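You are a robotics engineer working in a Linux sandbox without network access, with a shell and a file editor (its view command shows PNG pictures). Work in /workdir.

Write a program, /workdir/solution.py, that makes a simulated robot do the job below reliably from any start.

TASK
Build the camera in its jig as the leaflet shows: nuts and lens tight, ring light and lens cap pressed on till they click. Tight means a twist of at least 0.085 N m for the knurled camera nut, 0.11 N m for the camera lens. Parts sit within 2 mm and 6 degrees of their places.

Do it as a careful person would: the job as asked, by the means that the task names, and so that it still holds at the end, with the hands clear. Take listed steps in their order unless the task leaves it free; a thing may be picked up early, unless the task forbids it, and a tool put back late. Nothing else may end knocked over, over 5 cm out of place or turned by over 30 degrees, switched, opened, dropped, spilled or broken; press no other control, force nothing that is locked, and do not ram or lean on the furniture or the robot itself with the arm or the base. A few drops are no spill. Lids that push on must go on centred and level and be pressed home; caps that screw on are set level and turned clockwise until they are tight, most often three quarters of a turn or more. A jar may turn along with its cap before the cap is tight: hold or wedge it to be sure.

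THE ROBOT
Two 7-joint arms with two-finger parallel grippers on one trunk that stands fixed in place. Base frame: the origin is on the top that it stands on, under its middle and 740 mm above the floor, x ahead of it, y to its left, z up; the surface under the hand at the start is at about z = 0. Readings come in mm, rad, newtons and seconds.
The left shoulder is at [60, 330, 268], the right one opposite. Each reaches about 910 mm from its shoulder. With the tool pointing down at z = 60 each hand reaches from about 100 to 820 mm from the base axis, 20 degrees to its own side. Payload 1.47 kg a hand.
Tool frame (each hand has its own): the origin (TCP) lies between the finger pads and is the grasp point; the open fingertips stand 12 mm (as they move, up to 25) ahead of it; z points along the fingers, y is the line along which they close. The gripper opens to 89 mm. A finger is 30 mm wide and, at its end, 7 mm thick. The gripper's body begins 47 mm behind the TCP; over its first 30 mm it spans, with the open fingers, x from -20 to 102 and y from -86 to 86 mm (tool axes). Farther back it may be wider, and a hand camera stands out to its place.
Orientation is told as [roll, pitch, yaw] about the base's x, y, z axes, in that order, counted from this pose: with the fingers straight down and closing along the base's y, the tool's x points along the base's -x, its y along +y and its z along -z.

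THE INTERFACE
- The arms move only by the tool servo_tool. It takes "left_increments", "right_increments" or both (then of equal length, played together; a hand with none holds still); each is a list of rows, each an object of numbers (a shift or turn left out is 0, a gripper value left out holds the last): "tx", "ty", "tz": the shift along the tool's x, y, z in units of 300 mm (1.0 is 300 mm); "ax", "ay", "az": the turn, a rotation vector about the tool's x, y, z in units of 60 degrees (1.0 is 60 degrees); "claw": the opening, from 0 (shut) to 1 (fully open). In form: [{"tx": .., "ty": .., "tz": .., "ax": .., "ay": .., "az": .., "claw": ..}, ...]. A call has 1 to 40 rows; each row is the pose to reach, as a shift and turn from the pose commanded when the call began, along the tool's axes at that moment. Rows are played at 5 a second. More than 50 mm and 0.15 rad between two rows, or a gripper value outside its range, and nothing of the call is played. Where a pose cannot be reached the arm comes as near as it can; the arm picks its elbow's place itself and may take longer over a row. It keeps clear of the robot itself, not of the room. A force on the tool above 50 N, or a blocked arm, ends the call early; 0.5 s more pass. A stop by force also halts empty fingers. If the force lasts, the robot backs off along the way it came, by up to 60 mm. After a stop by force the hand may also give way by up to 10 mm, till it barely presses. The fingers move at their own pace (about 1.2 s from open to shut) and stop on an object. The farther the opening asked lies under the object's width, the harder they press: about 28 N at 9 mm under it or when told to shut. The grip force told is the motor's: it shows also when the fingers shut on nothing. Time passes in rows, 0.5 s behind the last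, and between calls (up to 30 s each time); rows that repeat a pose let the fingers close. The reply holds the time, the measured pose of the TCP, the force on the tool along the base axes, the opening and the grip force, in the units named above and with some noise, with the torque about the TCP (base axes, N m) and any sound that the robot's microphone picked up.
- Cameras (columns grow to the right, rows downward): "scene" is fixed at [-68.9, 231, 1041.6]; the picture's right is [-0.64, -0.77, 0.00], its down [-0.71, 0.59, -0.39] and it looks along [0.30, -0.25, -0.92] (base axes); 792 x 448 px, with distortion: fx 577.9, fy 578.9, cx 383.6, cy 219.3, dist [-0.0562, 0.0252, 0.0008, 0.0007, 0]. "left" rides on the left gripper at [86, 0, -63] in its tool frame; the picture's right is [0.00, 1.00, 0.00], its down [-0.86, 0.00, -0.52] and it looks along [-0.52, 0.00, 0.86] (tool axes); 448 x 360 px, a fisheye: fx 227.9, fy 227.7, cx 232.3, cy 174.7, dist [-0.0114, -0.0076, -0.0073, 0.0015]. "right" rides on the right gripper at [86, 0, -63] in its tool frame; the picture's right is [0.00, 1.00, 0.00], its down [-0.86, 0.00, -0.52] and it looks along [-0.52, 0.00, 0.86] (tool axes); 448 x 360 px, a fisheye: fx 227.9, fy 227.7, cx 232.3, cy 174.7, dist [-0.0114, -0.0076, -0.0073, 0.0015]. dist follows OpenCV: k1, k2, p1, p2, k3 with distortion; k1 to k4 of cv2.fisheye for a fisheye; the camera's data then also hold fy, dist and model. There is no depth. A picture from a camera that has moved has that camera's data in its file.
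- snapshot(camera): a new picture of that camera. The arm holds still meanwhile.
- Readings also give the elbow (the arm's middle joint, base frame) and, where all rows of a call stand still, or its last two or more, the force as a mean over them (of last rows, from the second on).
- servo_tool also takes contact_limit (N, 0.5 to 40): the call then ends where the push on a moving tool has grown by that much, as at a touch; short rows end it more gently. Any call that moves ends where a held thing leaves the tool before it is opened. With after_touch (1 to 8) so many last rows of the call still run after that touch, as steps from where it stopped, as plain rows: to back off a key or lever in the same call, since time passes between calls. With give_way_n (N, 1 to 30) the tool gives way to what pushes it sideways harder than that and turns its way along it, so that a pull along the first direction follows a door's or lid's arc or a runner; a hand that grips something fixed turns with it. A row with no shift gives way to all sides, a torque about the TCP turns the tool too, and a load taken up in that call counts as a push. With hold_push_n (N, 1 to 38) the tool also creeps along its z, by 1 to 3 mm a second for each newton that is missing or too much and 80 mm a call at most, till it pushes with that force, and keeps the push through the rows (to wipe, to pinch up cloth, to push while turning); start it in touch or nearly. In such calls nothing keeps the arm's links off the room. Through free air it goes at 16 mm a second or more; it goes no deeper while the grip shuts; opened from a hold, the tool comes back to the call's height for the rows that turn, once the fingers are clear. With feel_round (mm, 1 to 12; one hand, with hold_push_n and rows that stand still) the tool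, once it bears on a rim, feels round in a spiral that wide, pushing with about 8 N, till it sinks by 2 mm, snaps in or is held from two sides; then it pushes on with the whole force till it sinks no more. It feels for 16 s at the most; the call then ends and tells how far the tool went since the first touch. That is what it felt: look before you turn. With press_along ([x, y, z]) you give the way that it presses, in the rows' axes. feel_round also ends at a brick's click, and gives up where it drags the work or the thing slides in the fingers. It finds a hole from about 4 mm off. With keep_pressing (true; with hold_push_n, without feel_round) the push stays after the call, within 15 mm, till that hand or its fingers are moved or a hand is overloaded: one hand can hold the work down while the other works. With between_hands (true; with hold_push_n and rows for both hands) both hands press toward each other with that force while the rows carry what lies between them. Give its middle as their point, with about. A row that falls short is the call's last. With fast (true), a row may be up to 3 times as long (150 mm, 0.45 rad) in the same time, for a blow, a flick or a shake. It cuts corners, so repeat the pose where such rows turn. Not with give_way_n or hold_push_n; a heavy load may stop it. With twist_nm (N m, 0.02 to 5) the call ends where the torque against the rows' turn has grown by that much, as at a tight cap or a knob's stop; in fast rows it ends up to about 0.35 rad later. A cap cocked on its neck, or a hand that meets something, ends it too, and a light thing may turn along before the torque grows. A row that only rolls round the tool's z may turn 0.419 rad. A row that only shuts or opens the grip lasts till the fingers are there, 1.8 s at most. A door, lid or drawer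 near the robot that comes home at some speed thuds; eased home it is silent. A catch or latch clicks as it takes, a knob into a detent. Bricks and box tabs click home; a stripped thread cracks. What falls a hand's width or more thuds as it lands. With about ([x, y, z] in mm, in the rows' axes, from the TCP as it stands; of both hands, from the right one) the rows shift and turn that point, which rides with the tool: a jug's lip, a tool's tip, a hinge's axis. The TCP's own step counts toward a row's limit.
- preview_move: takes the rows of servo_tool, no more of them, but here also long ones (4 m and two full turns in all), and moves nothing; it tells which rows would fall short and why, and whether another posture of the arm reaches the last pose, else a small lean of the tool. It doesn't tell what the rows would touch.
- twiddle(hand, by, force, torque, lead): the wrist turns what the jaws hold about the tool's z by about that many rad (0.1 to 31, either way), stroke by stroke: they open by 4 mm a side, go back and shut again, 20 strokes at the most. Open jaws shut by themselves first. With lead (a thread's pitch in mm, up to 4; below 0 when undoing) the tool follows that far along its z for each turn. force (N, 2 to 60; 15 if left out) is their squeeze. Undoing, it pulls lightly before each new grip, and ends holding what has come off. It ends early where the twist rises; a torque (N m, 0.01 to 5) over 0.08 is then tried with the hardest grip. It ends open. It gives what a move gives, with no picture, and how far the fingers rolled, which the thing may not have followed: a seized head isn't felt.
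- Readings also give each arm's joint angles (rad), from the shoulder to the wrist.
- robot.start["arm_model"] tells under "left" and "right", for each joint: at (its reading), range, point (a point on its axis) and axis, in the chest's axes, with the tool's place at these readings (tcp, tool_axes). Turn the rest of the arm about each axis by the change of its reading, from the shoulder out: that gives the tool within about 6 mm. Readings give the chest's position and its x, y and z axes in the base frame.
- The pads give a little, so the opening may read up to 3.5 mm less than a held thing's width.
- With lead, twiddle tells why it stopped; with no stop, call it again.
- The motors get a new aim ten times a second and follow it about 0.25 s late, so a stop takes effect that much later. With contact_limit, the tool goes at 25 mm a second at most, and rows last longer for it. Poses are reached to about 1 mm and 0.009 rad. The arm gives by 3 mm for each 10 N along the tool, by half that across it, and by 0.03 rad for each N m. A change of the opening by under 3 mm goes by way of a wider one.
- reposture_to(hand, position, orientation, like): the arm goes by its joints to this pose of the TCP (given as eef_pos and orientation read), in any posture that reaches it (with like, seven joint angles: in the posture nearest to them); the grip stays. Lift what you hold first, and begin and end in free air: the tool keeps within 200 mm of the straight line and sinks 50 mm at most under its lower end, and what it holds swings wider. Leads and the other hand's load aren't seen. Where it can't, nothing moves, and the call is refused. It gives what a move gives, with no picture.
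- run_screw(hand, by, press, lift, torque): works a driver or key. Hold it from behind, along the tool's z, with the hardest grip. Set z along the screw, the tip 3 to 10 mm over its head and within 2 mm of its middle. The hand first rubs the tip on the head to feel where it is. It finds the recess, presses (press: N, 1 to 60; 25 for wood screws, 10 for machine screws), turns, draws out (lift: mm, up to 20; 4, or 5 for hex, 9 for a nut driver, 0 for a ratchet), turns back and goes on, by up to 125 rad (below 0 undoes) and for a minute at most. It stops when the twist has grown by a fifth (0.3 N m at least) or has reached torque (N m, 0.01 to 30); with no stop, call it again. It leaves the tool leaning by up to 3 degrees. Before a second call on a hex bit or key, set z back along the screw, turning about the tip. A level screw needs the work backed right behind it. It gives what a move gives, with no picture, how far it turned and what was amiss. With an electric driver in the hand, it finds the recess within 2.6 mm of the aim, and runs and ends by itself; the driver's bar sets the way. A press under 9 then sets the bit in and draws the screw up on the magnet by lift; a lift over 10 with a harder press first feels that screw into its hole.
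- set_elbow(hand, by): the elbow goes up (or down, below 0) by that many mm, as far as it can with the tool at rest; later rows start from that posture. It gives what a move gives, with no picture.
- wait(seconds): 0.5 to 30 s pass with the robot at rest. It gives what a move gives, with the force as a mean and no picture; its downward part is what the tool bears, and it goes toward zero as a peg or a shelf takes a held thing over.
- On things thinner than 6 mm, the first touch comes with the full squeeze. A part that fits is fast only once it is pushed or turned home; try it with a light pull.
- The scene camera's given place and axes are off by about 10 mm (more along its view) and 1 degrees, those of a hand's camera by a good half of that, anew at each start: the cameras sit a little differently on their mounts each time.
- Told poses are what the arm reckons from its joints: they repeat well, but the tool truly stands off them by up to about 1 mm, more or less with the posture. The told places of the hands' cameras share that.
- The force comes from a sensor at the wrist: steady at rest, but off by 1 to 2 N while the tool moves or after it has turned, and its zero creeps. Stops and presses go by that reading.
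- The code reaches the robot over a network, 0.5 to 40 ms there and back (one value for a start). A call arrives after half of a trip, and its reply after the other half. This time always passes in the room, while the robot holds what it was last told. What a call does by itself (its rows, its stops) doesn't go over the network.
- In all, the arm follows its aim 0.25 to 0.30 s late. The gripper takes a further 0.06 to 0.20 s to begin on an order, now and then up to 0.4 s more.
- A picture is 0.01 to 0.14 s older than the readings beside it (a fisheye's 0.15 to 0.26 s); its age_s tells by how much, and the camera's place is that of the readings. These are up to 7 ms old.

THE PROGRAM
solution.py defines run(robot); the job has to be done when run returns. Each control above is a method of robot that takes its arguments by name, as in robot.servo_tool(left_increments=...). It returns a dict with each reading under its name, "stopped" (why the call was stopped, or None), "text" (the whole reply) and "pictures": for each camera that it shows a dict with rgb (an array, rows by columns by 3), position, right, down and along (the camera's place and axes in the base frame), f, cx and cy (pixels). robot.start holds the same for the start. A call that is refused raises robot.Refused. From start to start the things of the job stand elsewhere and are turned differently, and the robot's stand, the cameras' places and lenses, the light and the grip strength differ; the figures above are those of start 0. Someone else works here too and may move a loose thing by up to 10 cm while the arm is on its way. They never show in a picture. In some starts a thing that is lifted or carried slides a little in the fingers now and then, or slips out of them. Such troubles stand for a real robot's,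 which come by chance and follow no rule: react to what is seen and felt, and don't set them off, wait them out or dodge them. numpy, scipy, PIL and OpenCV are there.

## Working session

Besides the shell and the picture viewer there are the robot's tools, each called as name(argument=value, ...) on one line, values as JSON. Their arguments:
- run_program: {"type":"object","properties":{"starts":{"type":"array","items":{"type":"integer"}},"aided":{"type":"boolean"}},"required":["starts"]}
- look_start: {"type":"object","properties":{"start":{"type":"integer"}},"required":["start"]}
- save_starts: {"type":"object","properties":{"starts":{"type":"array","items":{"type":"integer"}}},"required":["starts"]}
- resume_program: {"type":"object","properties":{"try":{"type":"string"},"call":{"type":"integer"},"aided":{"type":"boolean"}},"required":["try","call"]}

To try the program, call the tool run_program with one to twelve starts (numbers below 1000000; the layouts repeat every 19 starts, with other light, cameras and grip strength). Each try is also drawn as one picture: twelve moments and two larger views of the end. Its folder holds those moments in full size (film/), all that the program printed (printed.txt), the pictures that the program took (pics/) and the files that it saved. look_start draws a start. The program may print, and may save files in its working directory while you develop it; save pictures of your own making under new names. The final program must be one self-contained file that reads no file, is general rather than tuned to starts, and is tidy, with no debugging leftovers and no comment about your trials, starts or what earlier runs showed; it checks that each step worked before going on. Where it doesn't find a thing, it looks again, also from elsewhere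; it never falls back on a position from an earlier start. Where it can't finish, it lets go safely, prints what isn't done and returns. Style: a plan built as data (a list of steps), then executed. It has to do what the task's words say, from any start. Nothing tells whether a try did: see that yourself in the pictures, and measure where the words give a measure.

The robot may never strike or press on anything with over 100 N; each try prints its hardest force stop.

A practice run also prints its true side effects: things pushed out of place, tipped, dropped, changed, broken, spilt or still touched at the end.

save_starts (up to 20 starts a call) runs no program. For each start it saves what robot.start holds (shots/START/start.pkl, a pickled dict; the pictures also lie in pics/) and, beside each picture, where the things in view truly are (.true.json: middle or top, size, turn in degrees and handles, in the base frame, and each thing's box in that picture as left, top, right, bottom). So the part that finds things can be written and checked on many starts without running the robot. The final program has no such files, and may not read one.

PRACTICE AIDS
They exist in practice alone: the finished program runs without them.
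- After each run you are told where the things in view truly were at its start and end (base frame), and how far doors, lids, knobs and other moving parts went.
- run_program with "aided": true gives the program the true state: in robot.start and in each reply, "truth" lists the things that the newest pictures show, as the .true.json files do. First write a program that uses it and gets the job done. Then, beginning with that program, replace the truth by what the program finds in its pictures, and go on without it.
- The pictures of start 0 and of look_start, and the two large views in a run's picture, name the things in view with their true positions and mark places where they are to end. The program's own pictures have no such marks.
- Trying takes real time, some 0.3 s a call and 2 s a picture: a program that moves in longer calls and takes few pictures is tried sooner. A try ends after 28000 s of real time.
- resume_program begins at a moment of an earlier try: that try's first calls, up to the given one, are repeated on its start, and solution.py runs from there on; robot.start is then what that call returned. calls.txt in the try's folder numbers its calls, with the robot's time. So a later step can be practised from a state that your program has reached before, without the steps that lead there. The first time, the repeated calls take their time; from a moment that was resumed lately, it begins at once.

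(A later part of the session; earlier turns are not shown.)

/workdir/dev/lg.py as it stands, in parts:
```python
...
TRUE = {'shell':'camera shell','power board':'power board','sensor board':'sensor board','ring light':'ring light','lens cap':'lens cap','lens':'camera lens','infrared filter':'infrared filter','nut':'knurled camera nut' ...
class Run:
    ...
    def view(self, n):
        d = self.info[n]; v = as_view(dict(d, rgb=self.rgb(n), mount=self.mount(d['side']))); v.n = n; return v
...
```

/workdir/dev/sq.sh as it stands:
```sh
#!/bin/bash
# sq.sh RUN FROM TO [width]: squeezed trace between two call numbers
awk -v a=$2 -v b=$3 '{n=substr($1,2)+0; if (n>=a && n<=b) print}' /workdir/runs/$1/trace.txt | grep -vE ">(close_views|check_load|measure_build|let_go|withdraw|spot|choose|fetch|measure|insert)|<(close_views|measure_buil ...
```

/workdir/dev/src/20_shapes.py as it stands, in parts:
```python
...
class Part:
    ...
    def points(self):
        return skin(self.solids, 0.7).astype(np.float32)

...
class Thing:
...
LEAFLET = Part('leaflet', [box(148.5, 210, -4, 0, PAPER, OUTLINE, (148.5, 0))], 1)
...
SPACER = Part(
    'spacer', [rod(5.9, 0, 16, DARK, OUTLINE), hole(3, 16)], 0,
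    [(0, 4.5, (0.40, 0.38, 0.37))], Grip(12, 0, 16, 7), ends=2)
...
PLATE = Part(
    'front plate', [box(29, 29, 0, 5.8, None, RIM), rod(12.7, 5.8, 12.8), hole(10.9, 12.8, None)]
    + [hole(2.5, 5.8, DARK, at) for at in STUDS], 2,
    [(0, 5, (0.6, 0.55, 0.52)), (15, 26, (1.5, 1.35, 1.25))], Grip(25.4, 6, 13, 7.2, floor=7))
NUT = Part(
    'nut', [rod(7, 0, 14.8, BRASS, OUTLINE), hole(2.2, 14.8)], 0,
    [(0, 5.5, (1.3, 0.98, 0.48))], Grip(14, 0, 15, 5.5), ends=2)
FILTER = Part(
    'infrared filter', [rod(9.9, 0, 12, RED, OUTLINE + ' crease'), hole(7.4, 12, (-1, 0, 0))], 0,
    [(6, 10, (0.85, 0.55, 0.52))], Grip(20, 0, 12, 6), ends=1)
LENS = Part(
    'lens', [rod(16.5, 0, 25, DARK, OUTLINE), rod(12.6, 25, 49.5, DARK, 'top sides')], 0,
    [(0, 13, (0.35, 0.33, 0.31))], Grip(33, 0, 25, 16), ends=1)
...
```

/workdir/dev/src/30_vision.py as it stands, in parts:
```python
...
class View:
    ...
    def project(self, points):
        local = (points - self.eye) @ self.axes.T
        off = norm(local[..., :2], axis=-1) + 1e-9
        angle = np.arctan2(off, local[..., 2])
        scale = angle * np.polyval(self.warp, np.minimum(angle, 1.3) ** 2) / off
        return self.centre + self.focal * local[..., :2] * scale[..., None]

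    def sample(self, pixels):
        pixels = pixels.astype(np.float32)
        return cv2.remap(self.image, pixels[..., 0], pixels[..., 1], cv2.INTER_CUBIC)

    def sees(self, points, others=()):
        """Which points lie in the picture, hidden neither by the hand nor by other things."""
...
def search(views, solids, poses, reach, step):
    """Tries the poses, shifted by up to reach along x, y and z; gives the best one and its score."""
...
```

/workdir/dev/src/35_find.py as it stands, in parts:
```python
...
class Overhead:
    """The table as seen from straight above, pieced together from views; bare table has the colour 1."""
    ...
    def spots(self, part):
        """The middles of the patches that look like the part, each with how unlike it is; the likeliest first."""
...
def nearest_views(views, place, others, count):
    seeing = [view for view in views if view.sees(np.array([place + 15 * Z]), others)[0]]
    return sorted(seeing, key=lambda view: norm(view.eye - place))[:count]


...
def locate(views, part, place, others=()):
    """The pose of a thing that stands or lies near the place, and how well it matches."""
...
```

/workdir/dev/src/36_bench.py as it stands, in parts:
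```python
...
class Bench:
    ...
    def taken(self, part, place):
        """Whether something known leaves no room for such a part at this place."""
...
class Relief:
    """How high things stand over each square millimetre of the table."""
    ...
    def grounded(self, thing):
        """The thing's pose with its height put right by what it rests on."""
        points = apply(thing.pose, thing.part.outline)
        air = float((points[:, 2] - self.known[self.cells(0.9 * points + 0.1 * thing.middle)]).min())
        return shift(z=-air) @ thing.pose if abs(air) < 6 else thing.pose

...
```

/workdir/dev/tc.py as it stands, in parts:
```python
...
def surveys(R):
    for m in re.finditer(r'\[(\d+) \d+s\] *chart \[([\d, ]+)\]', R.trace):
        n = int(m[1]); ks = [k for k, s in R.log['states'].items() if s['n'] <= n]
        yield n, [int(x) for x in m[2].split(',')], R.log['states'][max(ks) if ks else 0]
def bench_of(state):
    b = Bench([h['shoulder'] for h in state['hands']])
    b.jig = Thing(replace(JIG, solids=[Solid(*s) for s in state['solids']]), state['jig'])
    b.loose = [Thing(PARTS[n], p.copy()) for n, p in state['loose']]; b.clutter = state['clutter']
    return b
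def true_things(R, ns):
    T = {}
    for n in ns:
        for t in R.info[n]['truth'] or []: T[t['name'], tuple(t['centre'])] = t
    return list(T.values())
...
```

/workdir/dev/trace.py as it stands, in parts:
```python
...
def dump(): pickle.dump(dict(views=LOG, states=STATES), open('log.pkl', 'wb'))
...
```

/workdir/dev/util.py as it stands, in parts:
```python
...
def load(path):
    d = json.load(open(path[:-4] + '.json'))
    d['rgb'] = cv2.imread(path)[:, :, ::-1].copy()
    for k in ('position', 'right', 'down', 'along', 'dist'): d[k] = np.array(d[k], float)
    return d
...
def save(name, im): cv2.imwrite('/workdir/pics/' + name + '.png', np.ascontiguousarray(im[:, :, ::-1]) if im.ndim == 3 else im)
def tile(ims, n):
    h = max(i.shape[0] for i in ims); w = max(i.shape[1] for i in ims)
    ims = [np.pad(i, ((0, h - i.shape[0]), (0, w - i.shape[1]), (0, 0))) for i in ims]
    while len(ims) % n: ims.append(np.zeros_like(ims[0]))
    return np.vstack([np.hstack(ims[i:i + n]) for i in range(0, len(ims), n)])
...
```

```bash
cd /workdir/dev; cat > ins.py <<'EOF'
import re,sys,glob
for f in sorted(sum((glob.glob(f'/workdir/runs/{p}/trace.txt') for p in sys.argv[1:]),[])):
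    L=open(f).read().split('\n'); on=False
    for l in L:
        if '>insert' in l: on=True; name=re.search(r'<(.*?)\(',l)[1]; ev=[]; n0=l.split()[0]; gz=float(re.search(r'goal\[ *\S+ +\S+ +(\S+)',l)[1])
        elif on and ('<insert' in l or '!insert' in l):
            on=False
            if len([e for e in ev if e[0]=='L'])>1 or any(e[0]!='L' for e in ev) or '!insert' in l:
                if ev: print(f.split('/')[-2][4:],n0,name,gz,' '.join(ev),'FAIL' if '!insert' in l else '')
        elif on and '.servo' in l and ('contact_limit' in l or 'hold_push' in l):
            m=re.findall(r'\[([^\]]*)\]',l); p=[float(x) for x in m[1].split()]; F=[float(x) for x in m[3].split()]
            ev.append(('L' if 'contact_limit' in l else 'P')+f'({p[0]:.1f},{p[1]:.1f},{p[2]:.1f}|{F[0]:.0f},{F[1]:.0f},{F[2]:.0f})'+('*' if 'stopped' in l else ''))
EOF
python3 ins.py '02[35]_*' | cut -c1-420
```

```text
start4 [95 power board 35.0 L(356.2,-20.2,85.7|-0,0,0)* L(356.1,-19.1,55.4|-0,0,1)* 
start4 [130 spacer 36.6 L(373.7,-37.7,69.2|-0,-0,1)* L(374.1,-38.0,69.2|-0,-0,1)* 
start4 [191 sensor board 52.6 L(355.2,-19.5,73.2|-0,-0,0)* L(355.5,-19.6,72.6|-0,0,1)* 
start4 [275 front plate 62.0 L(355.0,-19.6,95.1|-0,0,1)* L(355.1,-19.6,94.9|-0,0,0)* 
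start4 [312 nut 72.5 L(374.4,-38.6,107.1|-1,-0,1)* L(374.6,-38.5,107.0|-1,-0,0)* L(374.4,-38.6,106.7|-1,-0,0)* L(373.7,-38.8,102.4|-1,-0,1)* 
start4 [700 ring light 94.0 L(355.2,-20.0,119.8|0,0,-2)* L(355.5,-19.8,119.9|-0,-1,-0)* 
start7 [95 power board 35.0 L(304.2,-20.5,55.8|0,0,0)* L(304.3,-20.7,55.7|0,0,0)* 
start7 [308 sensor board 52.6 L(304.8,-19.6,73.1|-0,0,1)* L(304.9,-19.9,73.3|0,0,0)* 
start7 [402 shell 28.0 L(305.5,-20.8,87.7|0,-0,-0)* L(304.6,-20.4,64.4|-0,1,0)* L(304.7,-20.5,64.7|0,1,1)* 
start7 [439 front plate 62.0 L(305.0,-19.8,94.1|-1,-0,1)* L(305.1,-19.8,94.0|-1,0,1)* 
start7 [464 nut 72.5 L(323.9,-39.5,110.7|-0,0,0)* L(323.8,-38.9,110.5|-0,-0,0)* 
start7 [528 nut 72.5 L(285.6,-1.3,111.7|-1,-0,0)* L(285.6,-1.0,111.7|-0,-0,0)* L(285.1,-1.1,107.3|-0,1,1) 
start7 [752 lens 70.3 L(304.9,-20.0,109.8|-1,-0,1)* L(304.9,-20.0,109.9|-0,-0,0)* 
start7 [811 ring light 94.0 L(305.2,-20.3,118.9|0,0,1)* L(305.2,-20.4,118.9|-0,0,0)* 
start7 [849 lens cap 110.0 L(304.7,-20.9,142.1|-1,0,1)* L(305.1,-20.6,142.2|-0,-0,0)* L(305.1,-20.8,141.1|-1,-0,-0)* L(304.3,-20.3,137.5|-1,-2,1)* L(304.7,-20.4,137.6|-1,-2,2)* 
start9 [277 shell 28.0 L(356.2,-20.1,64.3|0,0,0)* L(356.3,-19.9,64.4|-1,0,1)* 
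start9 [306 front plate 62.0 L(355.9,-19.7,94.6|-0,0,1)* L(355.6,-19.6,94.6|0,-0,1)* 
start9 [334 nut 72.5 L(374.1,-38.6,103.4|0,-0,0)* L(374.6,-38.3,103.4|-0,-0,0)* 
start9 [399 nut 72.5 L(335.4,-0.8,107.0|-0,-0,0)* L(335.0,-0.8,103.1|0,0,1)* L(335.1,-0.8,103.1|-2,-2,4) 
start9 [484 infrared filter 71.0 L(356.2,-18.9,105.5|-0,-0,0)* L(355.5,-19.3,101.9|0,0,3) 
start0 [121 spacer 36.6 L(375.5,60.8,109.0|0,0,1)* L(375.4,60.7,108.9|-0,0,0)* P(374.5,60.7,68.6|-0,0,1)* L(375.0,60.3,68.6|0,0,0)* L(375.1,60.3,68.5|-1,0,4) 
start0 [155 spacer 36.6 L(336.4,98.2,67.7|-0,0,0)* L(336.5,98.1,67.7|-0,-0,1)* 
start1 [89 power board 35.0 L(305.9,29.5,56.2|-0,0,1)* L(305.7,29.6,55.7|-0,0,1)* 
start1 [138 spacer 36.6 L(324.6,10.2,96.6|-0,0,0)* L(324.8,10.5,68.0|0,-0,2) 
start1 [168 spacer 36.6 L(286.2,47.4,108.8|-0,0,1)* L(286.3,47.5,108.6|-0,0,0)* P(286.3,47.9,68.0|-0,0,1)* L(286.4,47.8,68.0|-1,2,5) 
start1 [200 sensor board 52.6 L(305.3,29.1,86.4|0,0,0)* L(305.6,29.3,73.3|-0,2,4) 
start1 [231 shell 28.0 L(305.2,29.7,65.2|0,0,1)* L(305.5,29.3,64.9|1,0,4) 
start1 [258 front plate 62.0 L(305.4,28.8,95.1|0,0,1)* L(305.6,28.9,94.8|0,1,1)* 
start1 [291 nut 72.5 L(324.7,10.3,105.8|-0,-0,1)* L(324.3,9.0,104.7|-1,-1,1)* L(324.7,9.3,105.1|-0,-0,0)* 
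start1 [357 nut 72.5 L(287.4,48.5,111.1|-0,0,0)* L(285.8,47.3,106.4|-2,-0,-0) 
start10 [152 power board 35.0 L(306.4,-69.2,96.6|0,0,-0)* L(305.3,-68.6,55.2|0,-0,2) 
start10 [241 sensor board 52.6 L(306.0,-69.4,73.3|0,0,1)* L(305.7,-69.5,73.2|0,1,4) 
start12 [270 shell 28.0 L(355.0,-19.2,88.2|0,1,2)* L(353.8,-19.4,63.7|0,-0,0)* 
start13 [125 spacer 36.6 L(374.7,-39.5,68.1|0,0,1)* L(374.8,-39.5,68.2|-0,-0,0)* 
start13 [250 front plate 62.0 L(355.6,-20.9,109.2|-0,-0,-1)* L(355.6,-20.9,98.1|-0,0,1)* L(355.7,-21.0,97.9|0,0,0)* P(353.7,-21.2,92.8|0,1,1)* L(353.7,-21.2,92.8|-1,-0,3) 
start13 [350 nut 72.5 L(336.2,-1.2,106.5|0,-0,0)* L(336.8,-0.6,106.1|-1,-0,-1)* 
start13 [512 ring light 94.0 L(355.4,-20.2,119.7|0,0,1)* L(355.5,-20.1,119.7|-2,-2,4) 
start14 [178 spacer 36.6 L(336.8,-101.5,68.6|-0,-0,1)* L(337.0,-101.4,68.4|0,0,0)* 
start14 [262 shell 28.0 L(355.9,-118.1,88.5|-0,-0,1)* L(355.7,-118.2,88.6|-0,-0,2)* P(356.3,-121.1,64.2|-0,-0,2)* L(356.7,-121.0,64.2|-0,-0,1)* 
start14 [294 front plate 62.0 L(356.5,-120.8,98.7|-1,1,1)* L(356.3,-121.1,98.8|-0,0,0)* P(353.9,-124.1,96.1|-1,2,0)* L(354.4,-122.9,95.9|0,1,0)* L(354.8,-123.2,96.1|-0,1,1)* 
start14 [453 lens 70.3 L(355.0,-120.4,111.2|-0,0,0)* L(355.5,-120.1,111.1|-0,-0,1)* 
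start14 [500 ring light 94.0 L(355.0,-120.6,118.5|0,-0,1)* L(355.0,-120.6,118.5|-0,-0,0)* 
start14 [530 lens cap 110.0 L(359.7,-117.6,138.0|-0,-1,1)* L(360.0,-117.5,138.0|-1,-0,1)* 
start16 [144 spacer 36.6 L(286.2,49.0,107.6|0,0,0)* L(286.2,49.1,107.5|-0,0,-0)* P(283.1,50.8,68.4|1,-0,-1)* L(283.5,50.4,68.1|1,0,2) 
start16 [289 shell 28.0 L(304.3,30.1,88.5|-0,-0,1)* L(304.2,30.7,65.5|-0,-0,-0)* L(304.6,30.4,64.3|-0,-0,0)* 
start16 [384 front plate 62.0 L(305.0,29.6,95.0|-0,-0,0)* L(304.9,29.7,94.9|0,-1,1)* 
start16 [417 nut 72.5 L(324.4,10.9,102.4|-0,0,1)* L(324.4,11.5,102.5|-0,0,0)* 
start16 [525 infrared filter 71.0 L(304.6,29.9,104.5|-0,0,1)* L(304.7,29.4,104.2|0,-0,-0)* P(308.2,27.7,101.2|-2,1,0)* L(307.9,27.7,100.2|-3,1,2) 
start16 [577 lens 70.3 L(305.5,29.2,110.2|-0,-1,0)* L(305.4,29.7,110.2|-0,0,0)* 
start16 [672 ring light 94.0 L(304.9,29.3,119.0|-0,-0,0)* L(304.9,29.3,119.0|-0,-1,0)* 
start16 [724 lens cap 110.0 L(304.8,29.5,138.4|0,0,1)* L(305.2,29.4,138.2|-1,1,1)* 
start2 [123 spacer 36.6 L(373.3,59.9,70.5|0,0,0)* L(373.5,59.9,70.4|0,0,0)* 
start2 [229 shell 28.0 L(354.4,79.3,65.1|0,-0,1)* L(354.2,79.5,65.3|-0,-0,1)* 
start2 [290 nut 72.5 L(373.5,60.2,106.5|-1,0,1)* L(373.5,60.3,106.3|-0,0,1)* P(375.2,60.4,100.0|-4,2,8) L(375.3,60.5,100.0|-3,1,6) 
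start2 [440 infrared filter 71.0 L(355.2,80.6,101.8|-0,-0,1)* L(355.3,80.9,101.9|-1,-1,4) 
start2 [561 ring light 94.0 L(354.6,79.5,120.1|-0,0,1)* L(354.8,79.5,120.1|-1,0,-0)* 
start2 [624 lens cap 110.0 L(355.1,79.6,139.1|-0,0,1)* L(355.1,79.5,139.2|-1,0,1)* 
start3 [152 spacer 36.6 L(235.7,-1.1,68.8|-0,-0,1)* L(236.0,-0.8,68.7|-0,0,0)* 
start3 [178 sensor board 52.6 L(254.7,-20.6,73.7|0,-0,0)* L(254.9,-20.7,73.7|-0,0,1)* 
start3 [208 shell 28.0 L(254.9,-21.1,88.9|-0,0,1)* L(255.1,-20.9,88.7|-0,0,1)* P(254.4,-19.0,64.1|-0,0,1)* L(254.4,-19.5,64.1|-0,0,1)* 
start3 [266 front plate 62.0 L(254.5,-19.3,94.9|-0,-0,1)* L(254.7,-19.2,94.7|0,0,0)* 
start5 [121 spacer 36.6 L(375.1,-37.6,108.2|0,-0,0)* L(373.4,-37.8,68.5|1,-2,2) 
start5 [152 spacer 36.6 L(335.0,-1.1,68.4|0,-0,0)* L(335.3,-1.4,68.2|1,1,3) 
start5 [182 sensor board 52.6 L(354.6,-20.1,73.0|-0,-0,1)* L(354.2,-19.8,72.8|-0,1,4) 
start5 [235 front plate 62.0 L(354.6,-18.7,94.3|-0,0,1)* L(354.5,-18.7,94.7|-0,0,4) 
start5 [318 nut 72.5 L(335.0,-1.0,106.3|-0,-0,-0)* L(335.2,-1.0,106.8|-0,-0,0)* P(335.5,-1.6,100.5|-4,4,6) L(335.5,-1.7,100.5|-4,4,6) 
start5 [375 infrared filter 71.0 L(348.5,-13.1,102.7|-0,0,1)* L(348.9,-13.1,102.5|-0,0,0)* 
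start6 [94 power board 35.0 L(305.2,29.8,55.8|-0,0,1)* L(305.4,30.3,55.9|-0,0,1)* 
start6 [154 spacer 36.6 L(285.9,49.0,68.9|0,0,0)* L(285.8,48.3,69.1|-0,0,1)* 
start6 [184 sensor board 52.6 L(305.9,30.7,85.4|0,0,-0)* L(306.0,30.5,85.6|-0,-0,0)* P(303.3,31.4,73.2|0,-1,0)* L(303.9,31.2,73.0|1,0,4) 
start6 [219 shell 28.0 L(304.5,30.0,64.9|0,0,1)* L(304.7,29.9,64.7|-0,-0,1)* 
start6 [249 front plate 62.0 L(305.8,29.3,109.7|-1,0,0)* L(305.8,29.2,109.6|-0,0,0)* P(305.7,29.2,94.4|0,-0,0)* L(305.8,29.1,94.3|-1,2,5) 
start6 [276 nut 72.5 L(325.2,9.8,107.4|-1,0,1)* L(324.8,10.7,106.4|-1,-0,0)* L(325.5,10.8,107.0|-0,1,0)* P(325.1,11.0,100.3|-2,3,8) L(325.1,11.1,100.2|-2,3,9) 
start6 [335 nut 72.5 L(285.4,48.7,106.6|-0,-1,0)* L(285.7,49.4,106.5|0,-0,-0)* P(284.4,49.1,102.1|1,-3,10) L(284.4,49.2,102.1|0,-3,10) 
start6 [549 ring light 94.0 L(305.7,29.8,119.4|0,-0,0)* L(305.7,29.8,119.4|-0,-0,-0)* 
start6 [575 lens cap 110.0 L(305.5,29.7,138.8|-0,0,1)* L(305.9,29.8,138.7|-0,0,1)* 
start8 [90 power board 35.0 L(305.1,30.0,56.4|0,-0,0)* L(305.3,30.1,56.3|0,-0,0)* 
start8 [227 front plate 62.0 L(306.4,30.6,98.0|-0,0,0)* L(306.3,30.2,98.1|-1,-0,1)* P(305.9,29.3,94.2|-2,1,7) L(305.8,29.4,94.2|-0,-0,1)* L(305.8,29.5,94.1|-0,0,0)* 
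start8 [325 nut 72.5 L(286.9,48.6,106.7|0,-0,-0)* L(286.6,48.3,102.7|-2,1,2) 
```

```bash
cd /workdir; dev/sq.sh 025_start10 318 350 200 | grep -v "locate\|mid \[" | head -60
```

```text
[318 520s] <survey #18 
[318 520s] >chart #18
[318 520s] chart [280, 282, 284, 286, 288, 290, 292, 294, 296, 302, 304, 306, 308, 310, 312, 314, 316, 318] clutter 1693
[319 520s] <choose (Move(0.3 right grasp[ 0 0 36.23 0 0 -90 ] goal[305.38 -69.49 28. 0 0 0.26]) True) 
[321 554s] .servo r 29 [307.7 -15.9 87. ] [ 0.05 -0.14 -1.62] F [ 0.2 -0.1 0 ] gap 88.7 0.0 
[323 556s] .servo r 7 [310.4 34. 71.8] [ 0.05 -0.14 -1.62] F [ 0.3 -0.2 -0.1] gap 88.7 0.1 
[324 556s] refine (v322 v324) shell from [312.68 28.68 5.44 -8.23 -2.43 -2.69] to [311.22 37.48 4.66 9.73 -0.02 -3.03] match 0.90
[324 556s] <measure False 
[325 556s] <choose (Move(0.3 right grasp[ 0 0 36.23 0 0 -90 ] goal[305.38 -69.49 28. 0 0 0.26]) True) 
[327 559s] .servo r 8 [307.4 -18.5 88.5] [ 0 0.17 -1.62] F [ 0 -0.1 -0.1] gap 88.7 0.0 
[329 561s] .servo r 7 [310.4 31.1 74. ] [0 0.17 -1.62] F [ 0.4 -0.6 -0.2] gap 88.7 0.1 
[330 561s] refine (v328 v330) shell from [311.22 37.48 5.02 9.73 -0.02 -3.03] to [311.36 37.69 4.42 9.67 -0.41 -3.08] match 0.88
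[330 561s] <measure True 
[330 561s] >pick_up right shell@[311.36 37.69 4.42 9.67 -0.41 -3.08] [ 0 0 36.23 127.28 127.28 0 ]
[331 564s] .servo r 3 [310.4 31. 74. ] [0 0.17 -1.62] F [ 0.2 -0.4 0.1] gap 65.5 0.0 
[332 565s] .servo r 2 [310.4 31. 74. ] [0 0.17 -1.62] F [ 0.2 -0.3 -0.2] gap 65.5 0.0 
[333 567s] .servo r 8 {'contact_limit': 8} [310 31.5 39.9] [ 0 0.17 -1.62] F [-0.2 -0.1 0 ] gap 65.5 0.1 
[334 568s] .servo r 2 [310 31.4 40 ] [0 0.17 -1.62] F [-0.2 -0.1 0 ] gap 65.5 0.0 
[335 569s] .servo r 2 [310.5 31.4 40.1] [ 0 0.17 -1.63] F [-0.3 0 -0.1] gap 65.5 0.1 
[336 571s] .servo r 3 [310.7 31.4 40 ] [ 0.01 0.17 -1.63] F [ 0.1 -0.3 0.3] gap 58.0 27.5 
[337 573s] .servo r 5 [311. 31.3 54.4] [ 0.01 0.17 -1.63] F [ 0 0 -0.6] gap 58.0 26.9 
[339 576s] .servo r 14 [ 304.5 -120 138.1] [ 0 0 -1.56] F [ 0 0 -0.6] gap 58.0 27.0 
[341 578s] .servo r 7 [304.5 -69.7 123.7] [ 0 0 -1.56] F [-0.1 -0.1 -0.7] gap 58.0 26.9 
[342 578s] align (v342) from [304.64 -69.46 87.57 0 -0.23 0.39] to [303.43 -67.57 86.08 2.8 -0.26 0.61] d [-1.21 1.89 -1.49] match 0.40
[342 578s] !check_load the shell slid in the fingers
[342 578s] !insert the shell slid in the fingers
[342 578s] >recover 
[342 578s] >rest_load right
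[343 578s] >put_down right [ 505. -335. 0 0 0 -90.]
[344 583s] .servo r 22 [ 503. -335.7 117.5] [0 -0.01 3.14] F [-1. -0.3 -2.5] gap 0.0 11.9 stopped in row 19 (right hand): the held thing left the tool
[344 583s] !put_down the right arm was stopped: stopped in row 19 (right hand): the held thing left the tool
[344 583s] !rest_load the right arm was stopped: stopped in row 19 (right hand): the held thing left the tool
[344 583s] !recover the right arm was stopped: stopped in row 19 (right hand): the held thing left the tool
[344 583s] >finish 
[344 583s] >recover 
[345 584s] .servo r 3 [ 504.5 -336. 119.6] [0 0 3.14] F [ 0.2 0.2 -0.2] gap 8.0 0.0 
[346 585s] .servo r 2 [ 504.8 -335.8 124.3] [0 0 3.14] F [ 0.3 0 -0.5] gap 8.0 0.0 
[347 588s] .servo r 3 [ 504.8 -335.8 124.3] [0 0 3.14] F [ 0.3 0.1 -0.3] gap 88.7 0.0 
[347 588s] <recover False 
[348 592s] .servo r 20 [ 308.5 -643.4 341.1] [0 0 2.24] F [ 0.3 0.1 -0.3] gap 88.7 0.0 
[349 593s] .servo r 2 [ 308.5 -643.3 341. ] [0 0 2.24] F [ 0.1 0.1 -0.3] gap 88.7 0.0 
[350 595s] .repos r 0 {'position': [308.64398730826576, -643.4307638509933, 340.0], 'orientation': [0.0, 0.0, 2.241592653589793]} [ 308.4 -643.3 339.5] [0 0 2.24] F [0.1 0.2 0 ] gap 88.7 0.0 
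[350 595s] real 925 cpu 132
```

```bash
cd /workdir/dev; cat > tmp.py <<'EOF'
exec(open('/workdir/dev/lg.py').read())
for name in ('025_start16','025_start6','025_start3','025_start1','025_start8'):
    R=Run(name); print(name)
    for k,s in R.log['states'].items():
        print('  ',k, np.array(s['readings']['left_joint angles']), np.array(s['readings']['right_joint angles']))
EOF
python3 tmp.py
```

```text
025_start16
   0 [-0.04 -0.15  1.07  2.5   0.2   0.72  1.56] [-0.59 -0.28 -0.27  2.   -0.07  1.42  0.07]
   1 [ 0.11 -0.12  0.78  2.51  0.13  0.72  0.79] [-0.59 -0.28 -0.27  2.   -0.07  1.42  0.07]
   2 [ 0.4  -0.    0.48  2.41  0.    0.73 -0.44] [-0.59 -0.28 -0.27  2.   -0.07  1.42  0.07]
   3 [ 2.05 -0.49 -1.18  2.6  -0.63  0.82  0.05] [-0.59 -0.28 -0.27  2.   -0.07  1.42  0.07]
   4 [ 1.79 -0.14 -0.91  2.5  -0.17  0.73  1.02] [-0.59 -0.28 -0.27  2.   -0.07  1.42  0.07]
   5 [-0.5  -0.43  1.37  2.48  0.59  0.84  0.43] [-0.72 -0.27 -0.15  2.   -0.04  1.41  0.04]
   6 [-0.35 -0.26  1.24  2.5   0.36  0.76  0.35] [-0.94 -0.26  0.04  1.99  0.01  1.42 -0.01]
   7 [-1.05 -0.26  0.14  1.99  0.03  1.41 -0.04] [ 0.45  0.04  0.47  2.35 -0.03  0.75  0.13]
   8 [-1.05 -0.26  0.13  1.99  0.03  1.41 -0.03] [ 2.76 -0.6  -1.64  2.26 -0.75  0.98  0.67]
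   9 [-1.05 -0.26  0.13  1.99  0.03  1.41 -0.03] [ 2.67 -0.95 -1.52  2.25 -1.03  1.22 -0.69]
   10 [-1.04 -0.26  0.13  1.99  0.03  1.41 -0.03] [ 2.58 -0.54 -1.5   2.25 -0.64  1.03  0.63]
   11 [-0.88 -0.27 -0.02  2.   -0.    1.41  0.  ] [-0.38 -0.07  1.34  2.29  0.09  0.86 -0.15]
025_start6
   0 [-0.04 -0.13  1.07  2.49  0.18  0.72  1.58] [-0.6  -0.27 -0.26  1.99 -0.07  1.42  0.06]
   1 [ 0.1  -0.13  0.79  2.51  0.13  0.72  0.79] [-0.6  -0.27 -0.26  1.99 -0.07  1.42  0.06]
   2 [ 2.58 -1.33 -1.4   2.3  -1.28  1.54  0.44] [-0.6  -0.27 -0.26  1.99 -0.07  1.42  0.06]
   3 [ 2.42 -1.28 -1.34  2.48 -1.22  1.48  0.49] [-0.6  -0.27 -0.26  1.99 -0.07  1.42  0.06]
   4 [ 2.42 -1.02 -1.41  2.44 -1.1   1.24  1.7 ] [-0.6  -0.27 -0.26  1.99 -0.07  1.42  0.06]
   5 [ 2.43 -0.96 -1.42  2.42 -1.04  1.22  1.66] [-0.6  -0.27 -0.26  1.99 -0.07  1.42  0.06]
   6 [ 2.45 -1.05 -1.42  2.4  -1.1   1.29  1.18] [-0.6  -0.27 -0.26  1.99 -0.07  1.42  0.06]
   7 [ 2.38 -0.16 -1.49  2.4  -0.23  0.76  0.08] [-0.6  -0.27 -0.26  1.99 -0.07  1.42  0.06]
   8 [-0.87 -0.27 -0.03  1.99 -0.01  1.41  0.01] [ 0.52  0.08  0.52  2.31 -0.06  0.76  0.12]
   9 [-0.87 -0.27 -0.03  1.99 -0.01  1.41  0.01] [ 0.55  0.05  0.43  2.33 -0.03  0.76 -1.38]
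   10 [-0.87 -0.27 -0.03  1.99 -0.01  1.41  0.01] [ 0.46 -0.02  0.52  2.29  0.01  0.86  0.11]
   11 [-0.27 -0.38  1.11  2.44  0.43  0.93 -0.23] [-0.86 -0.27 -0.04  2.   -0.01  1.41  0.01]
025_start3
   0 [ 0.15 -0.07  1.05  2.46  0.1   0.72  1.62] [-1.25 -0.28  0.3   2.    0.08  1.42 -0.08]
   1 [ 0.24 -0.07  0.83  2.46  0.07  0.73  1.02] [-1.25 -0.28  0.3   2.    0.08  1.42 -0.08]
   2 [-0.86 -0.27 -0.03  2.   -0.01  1.41  0.  ] [-0.14 -0.36  1.09  2.57  0.45  0.79 -0.98]
   3 [ 0.22 -0.2   0.87  2.55  0.23  0.73 -0.4 ] [-1.22 -0.28  0.27  2.    0.08  1.42 -0.08]
   4 [ 0.27 -0.07  0.79  2.46  0.07  0.72 -0.54] [-1.22 -0.28  0.27  2.    0.08  1.42 -0.08]
   5 [ 0.31 -0.09  0.75  2.49  0.12  0.69 -0.59] [-1.22 -0.28  0.27  2.    0.08  1.42 -0.08]
   6 [-0.65 -0.28 -0.21  2.   -0.06  1.42  0.05] [-0.41 -0.82  1.37  2.5   0.94  1.1   0.83]
   7 [ 0.46  0.02  0.58  2.37 -0.01  0.75 -0.17] [-0.87 -0.27 -0.02  2.   -0.01  1.41  0.  ]
025_start1
   0 [-0.04 -0.15  1.07  2.5   0.2   0.72  1.56] [-0.61 -0.28 -0.25  2.   -0.07  1.41  0.06]
   1 [ 0.1  -0.12  0.79  2.5   0.12  0.73  0.8 ] [-0.61 -0.28 -0.25  2.   -0.07  1.41  0.06]
   2 [ 2.6  -1.41 -1.37  2.29 -1.32  1.61  0.47] [-0.61 -0.28 -0.25  2.   -0.07  1.41  0.06]
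   3 [ 2.42 -1.3  -1.34  2.49 -1.23  1.49  0.48] [-0.61 -0.28 -0.25  2.   -0.07  1.41  0.06]
   4 [ 2.5  -1.33 -1.37  2.4  -1.26  1.52  0.21] [-0.61 -0.28 -0.25  2.   -0.07  1.41  0.06]
   5 [ 2.45 -0.99 -1.42  2.41 -1.07  1.25  1.66] [-0.61 -0.28 -0.25  2.   -0.07  1.41  0.06]
   6 [ 2.47 -1.15 -1.4   2.4  -1.16  1.37  0.68] [-0.61 -0.28 -0.25  2.   -0.07  1.41  0.06]
   7 [-0.86 -0.27 -0.03  2.   -0.01  1.41  0.01] [ 0.46  0.04  0.45  2.35 -0.02  0.75  0.24]
   8 [-0.86 -0.27 -0.03  2.   -0.01  1.41  0.01] [ 0.54  0.08  0.49  2.31 -0.05  0.77  0.38]
   9 [-0.86 -0.27 -0.03  2.   -0.01  1.41  0.01] [ 0.74  0.05  0.23  2.33 -0.02  0.76 -1.37]
   10 [-0.86 -0.27 -0.04  2.   -0.01  1.41  0.01] [ 0.49 -0.02  0.48  2.3   0.01  0.86  0.12]
   11 [-0.86 -0.27 -0.04  2.   -0.01  1.41  0.01] [ 0.48 -0.02  0.49  2.29  0.01  0.87 -0.08]
025_start8
   0 [-0.05 -0.14  1.07  2.5   0.18  0.72  1.58] [-0.55 -0.28 -0.3   1.99 -0.09  1.42  0.08]
   1 [ 0.1  -0.12  0.78  2.5   0.13  0.73  0.79] [-0.55 -0.28 -0.3   1.99 -0.09  1.42  0.08]
   2 [ 0.25 -0.    0.63  2.41  0.    0.73  0.09] [-0.55 -0.28 -0.3   1.99 -0.09  1.42  0.08]
   3 [ 0.33 -0.2   0.57  2.59  0.17  0.73 -0.54] [-0.55 -0.28 -0.3   1.99 -0.09  1.42  0.08]
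   4 [ 0.39 -0.1   0.49  2.51  0.07  0.72 -0.73] [-0.55 -0.28 -0.3   1.99 -0.09  1.42  0.08]
   5 [ 0.12 -0.12  0.77  2.5   0.13  0.72  0.79] [-0.55 -0.28 -0.3   1.99 -0.09  1.42  0.08]
   6 [-0.6  -0.28 -0.25  1.99 -0.07  1.42  0.06] [ 0.16  0.1   0.82  2.32 -0.1   0.77  1.57]
   7 [-0.6  -0.28 -0.25  1.99 -0.07  1.42  0.06] [ 0.46  0.04  0.45  2.35 -0.03  0.76  0.38]
   8 [-0.6  -0.28 -0.25  1.99 -0.07  1.42  0.06] [ 2.78 -0.54 -1.67  2.26 -0.68  0.94  0.93]
   9 [ 0.22 -0.12  0.67  2.5   0.11  0.74  0.03] [-0.87 -0.27 -0.03  2.   -0.01  1.41  0.01]
   10 [-0.59 -0.28 -0.26  2.   -0.07  1.41  0.07] [ 0.41 -0.01  0.56  2.29  0.01  0.87  0.13]
   11 [-0.59 -0.28 -0.26  2.   -0.07  1.41  0.07] [ 0.8  -0.01  0.17  2.29  0.    0.86 -0.08]
```

```bash
cd /workdir/dev; cat > tf.py <<'EOF'
exec(open('/workdir/dev/tc.py').read().split("if __name__")[0])
rows=[]
for name in sys.argv[2:]:
    R=Run(name); S=list(surveys(R))
    for n, ns, state in (S[:1] if name!='025_start12' else [S[0],S[2],S[3]]):
        b=bench_of(state); V=[R.view(k) for k in ns]; T=true_things(R,ns)
        O=Overhead(V,b.robot+[t for t in b.loose if t.part is LEAFLET]); loose=b.loose
        for part in (PLATE,LENS,FILTER,NUT,SPACER):
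            if part.name not in state['waiting']: continue
            b.loose=[t for t in loose if t.part is not part and not (t.part is PLATE and name=='025_start0')]
            C=[np.array(t['centre']) for t in T if t['name']==TRUE[part.name]]
            for rank,(p,u) in enumerate([s for s in O.spots(part) if not b.taken(part,s[0])][:8]):
                near=nearest_views(V,p,b.things,4)
                if not near: continue
                pose,m=locate(near,part,p,b.things); th=Thing(part,pose)
                true=min(norm((th.middle-c)[:2]) for c in C)<5
                air=(Relief(b).grounded(th)-pose)[2,3]
                rows.append((name,n,part.name,rank,u,m,th.lying,true,th.middle,norm((th.middle-p)[:2]),air))
pickle.dump(rows,open(sys.argv[1],'wb'))
EOF
(python3 tf.py /tmp/f1.pkl 023_start4 023_start7 023_start9 025_start0 025_start1 025_start2 025_start3 025_start5 > /tmp/c1.txt 2>&1 &  python3 tf.py /tmp/f2.pkl 025_start6 025_start8 025_start10 025_start12 025_start13 025_start14 025_start16 > /tmp/c2.txt 2>&1; wait); cat /tmp/c1.txt /tmp/c2.txt
cat > tmp.py <<'EOF'
import pickle,numpy as np
np.set_printoptions(precision=2,suppress=True,linewidth=200)
rows=pickle.load(open('/tmp/f1.pkl','rb'))+pickle.load(open('/tmp/f2.pkl','rb'))
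for p in sorted({r[2] for r in rows}):
    T=[r for r in rows if r[2]==p and r[7]]; F=[r for r in rows if r[2]==p and not r[7]]
    print(p,len(T),len(F))
    print(' true weakest',[(r[0][9:],r[3],round(r[4],1),round(r[5],2),'L'*r[6],round(r[9])) for r in sorted(T,key=lambda r:r[5])[:6]])
    print(' true most unlike',[(r[0][9:],r[3],round(float(r[4]),1),round(r[5],2),'L'*r[6]) for r in sorted(T,key=lambda r:-r[4])[:4]], 'max off',max(r[9] for r in T).round())
    print(' false strongest',[(r[0][9:],r[3],round(float(r[4]),1),round(r[5],2),'L'*r[6],r[8].round().tolist()) for r in sorted(F,key=lambda r:-r[5])[:7]])
EOF
python3 tmp.py | sed 's/np.float64//g; s/np.float32//g'
```

```text
front plate 15 105
 true weakest [('3', 0, (0.7), 0.56, '', 6), ('7', 0, (0.4), 0.68, '', 1), ('16', 0, (0.6), 0.72, '', 2), ('10', 0, (0.5), 0.75, '', 0), ('9', 0, (0.5), 0.77, '', 0), ('12', 0, (0.4), 0.78, '', 2)]
 true most unlike [('0', 6, 1.0, 0.88, ''), ('8', 1, 0.9, 0.86, ''), ('5', 1, 0.8, 0.8, ''), ('3', 0, 0.7, 0.56, '')] max off 6.0
 false strongest [('14', 4, 1.0, 0.37, '', [413.0, -291.0, 5.0]), ('2', 2, 0.9, 0.37, '', [273.0, 524.0, 3.0]), ('3', 1, 0.7, 0.36, '', [194.0, -322.0, 14.0]), ('3', 5, 0.9, 0.36, '', [214.0, 422.0, 5.0]), ('5', 4, 1.0, 0.36, '', [461.0, -309.0, 15.0]), ('2', 6, 1.3, 0.35, '', [391.0, 525.0, 6.0]), ('0', 2, 0.8, 0.34, '', [419.0, -87.0, 3.0])]
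infrared filter 17 81
 true weakest [('16', 0, (0.7), 0.6, '', 2), ('10', 0, (0.3), 0.6, '', 2), ('12', 1, (1.5), 0.64, 'L', 1), ('12', 0, (0.6), 0.64, '', 0), ('5', 0, (0.5), 0.65, '', 2), ('7', 0, (0.6), 0.66, '', 2)]
 true most unlike [('12', 1, 1.5, 0.64, 'L'), ('12', 1, 1.5, 0.69, 'L'), ('16', 0, 0.7, 0.6, ''), ('4', 0, 0.7, 0.7, '')] max off 3.0
 false strongest [('3', 1, 1.4, 0.7, 'L', [290.0, 415.0, 8.0]), ('2', 2, 1.6, 0.69, 'L', [349.0, 515.0, 7.0]), ('14', 1, 1.3, 0.69, 'L', [391.0, 316.0, 9.0]), ('12', 0, 1.3, 0.68, 'L', [390.0, 416.0, 6.0]), ('2', 1, 1.5, 0.68, 'L', [389.0, 515.0, 7.0]), ('13', 2, 1.5, 0.67, 'L', [350.0, 416.0, 9.0]), ('0', 1, 1.4, 0.67, 'L', [390.0, 516.0, 6.0])]
lens 17 4
 true weakest [('3', 0, (1.3), 0.62, '', 4), ('1', 0, (0.8), 0.67, '', 2), ('6', 0, (0.6), 0.68, '', 3), ('10', 0, (0.8), 0.68, '', 5), ('9', 0, (0.6), 0.69, '', 5), ('2', 0, (1.0), 0.71, '', 4)]
 true most unlike [('8', 0, 1.4, 0.82, ''), ('7', 0, 1.3, 0.8, ''), ('3', 0, 1.3, 0.62, ''), ('0', 0, 1.2, 0.89, '')] max off 8.0
 false strongest [('2', 1, 2.1, 0.41, '', [417.0, -84.0, 20.0]), ('1', 1, 2.1, 0.35, 'L', [284.0, 112.0, 14.0]), ('3', 1, 2.2, 0.29, '', [148.0, 422.0, 30.0]), ('12', 1, 1.9, 0.22, '', [322.0, -105.0, 19.0])]
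nut 30 89
 true weakest [('3', 1, (1.0), 0.66, '', 5), ('6', 1, (0.7), 0.67, '', 3), ('2', 0, (0.6), 0.67, '', 2), ('16', 0, (0.6), 0.67, '', 1), ('9', 1, (0.4), 0.68, '', 1), ('14', 0, (0.5), 0.69, '', 1)]
 true most unlike [('3', 4, 1.3, 0.74, ''), ('3', 1, 1.0, 0.66, ''), ('16', 1, 0.8, 0.78, ''), ('8', 1, 0.7, 0.77, '')] max off 5.0
 false strongest [('1', 3, 1.1, 0.78, 'L', [203.0, -198.0, 3.0]), ('13', 3, 1.0, 0.7, 'L', [239.0, 195.0, 3.0]), ('10', 3, 1.3, 0.68, 'L', [207.0, 179.0, 2.0]), ('0', 2, 0.9, 0.66, 'L', [261.0, -155.0, 3.0]), ('8', 2, 0.9, 0.65, 'L', [204.0, 213.0, 4.0]), ('1', 5, 1.3, 0.65, 'L', [215.0, 261.0, 3.0]), ('16', 4, 1.2, 0.64, 'L', [203.0, 258.0, 3.0])]
spacer 31 89
 true weakest [('2', 1, (0.7), 0.57, '', 2), ('6', 3, (1.4), 0.57, '', 1), ('7', 0, (0.5), 0.58, '', 1), ('16', 1, (0.6), 0.58, '', 1), ('10', 1, (0.7), 0.6, '', 1), ('12', 0, (0.6), 0.6, '', 4)]
 true most unlike [('6', 3, 1.4, 0.57, ''), ('13', 4, 1.1, 0.85, 'L'), ('13', 3, 1.1, 0.85, 'L'), ('8', 3, 0.9, 0.76, '')] max off 6.0
 false strongest [('0', 6, 1.3, 0.66, 'L', [415.0, -88.0, 9.0]), ('13', 7, 1.8, 0.65, 'L', [393.0, 441.0, 6.0]), ('0', 5, 1.2, 0.6, 'L', [414.0, -103.0, 8.0]), ('8', 4, 1.2, 0.57, 'L', [225.0, -74.0, 8.0]), ('12', 4, 1.4, 0.56, 'L', [403.0, -175.0, 8.0]), ('3', 5, 1.3, 0.55, '', [203.0, -317.0, 4.0]), ('10', 5, 1.7, 0.5, '', [237.0, -270.0, 5.0])]
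```

```bash
cd /workdir/dev; cat > tmp.py <<'EOF'
exec(open('/workdir/dev/tc.py').read().split("if __name__")[0])
ims=[]
for name in ('025_start14','025_start3'):
    R=Run(name); n, ns, state = next(surveys(R)); V=[R.view(k) for k in ns if k!=23 or name!='025_start14']
    x, y = np.meshgrid(np.arange(900, -200, -2.5), np.arange(900, -1000, -2.5), indexing='ij')
    P = np.stack([x, y, 0 * x], -1); L = []
    for v in V:
        im = v.sample(v.project(P)); seen = v.sees(P[::4, ::4].reshape(-1, 3)).reshape(P[::4, ::4].shape[:2])
        seen = cv2.resize(seen.astype(np.uint8), P.shape[1::-1]) > 0
        d = norm(P - v.eye, axis=-1); d[~seen] = 1e9; L.append((im, d))
    k = np.argmin([d for _, d in L], 0)
    im=np.take_along_axis(np.array([im for im, _ in L]), k[None, ..., None], 0)[0].clip(0, 255).astype(np.uint8).copy()
    for X_ in range(-200,901,100): cv2.putText(im,str(X_),(380,int((900-X_)/2.5)+4),0,0.35,(255,0,0)); im[min(int((900-X_)/2.5),439),::6]=(255,0,0)
    for Y_ in range(-900,901,100): cv2.putText(im,str(Y_),(int((900-Y_)/2.5)-10,430),0,0.3,(255,0,0)); im[::6,int((900-Y_)/2.5)]=(255,0,0)
    ims.append(im)
save('a',tile(ims,2))
EOF
python3 tmp.py
```

```text
(no output)
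```

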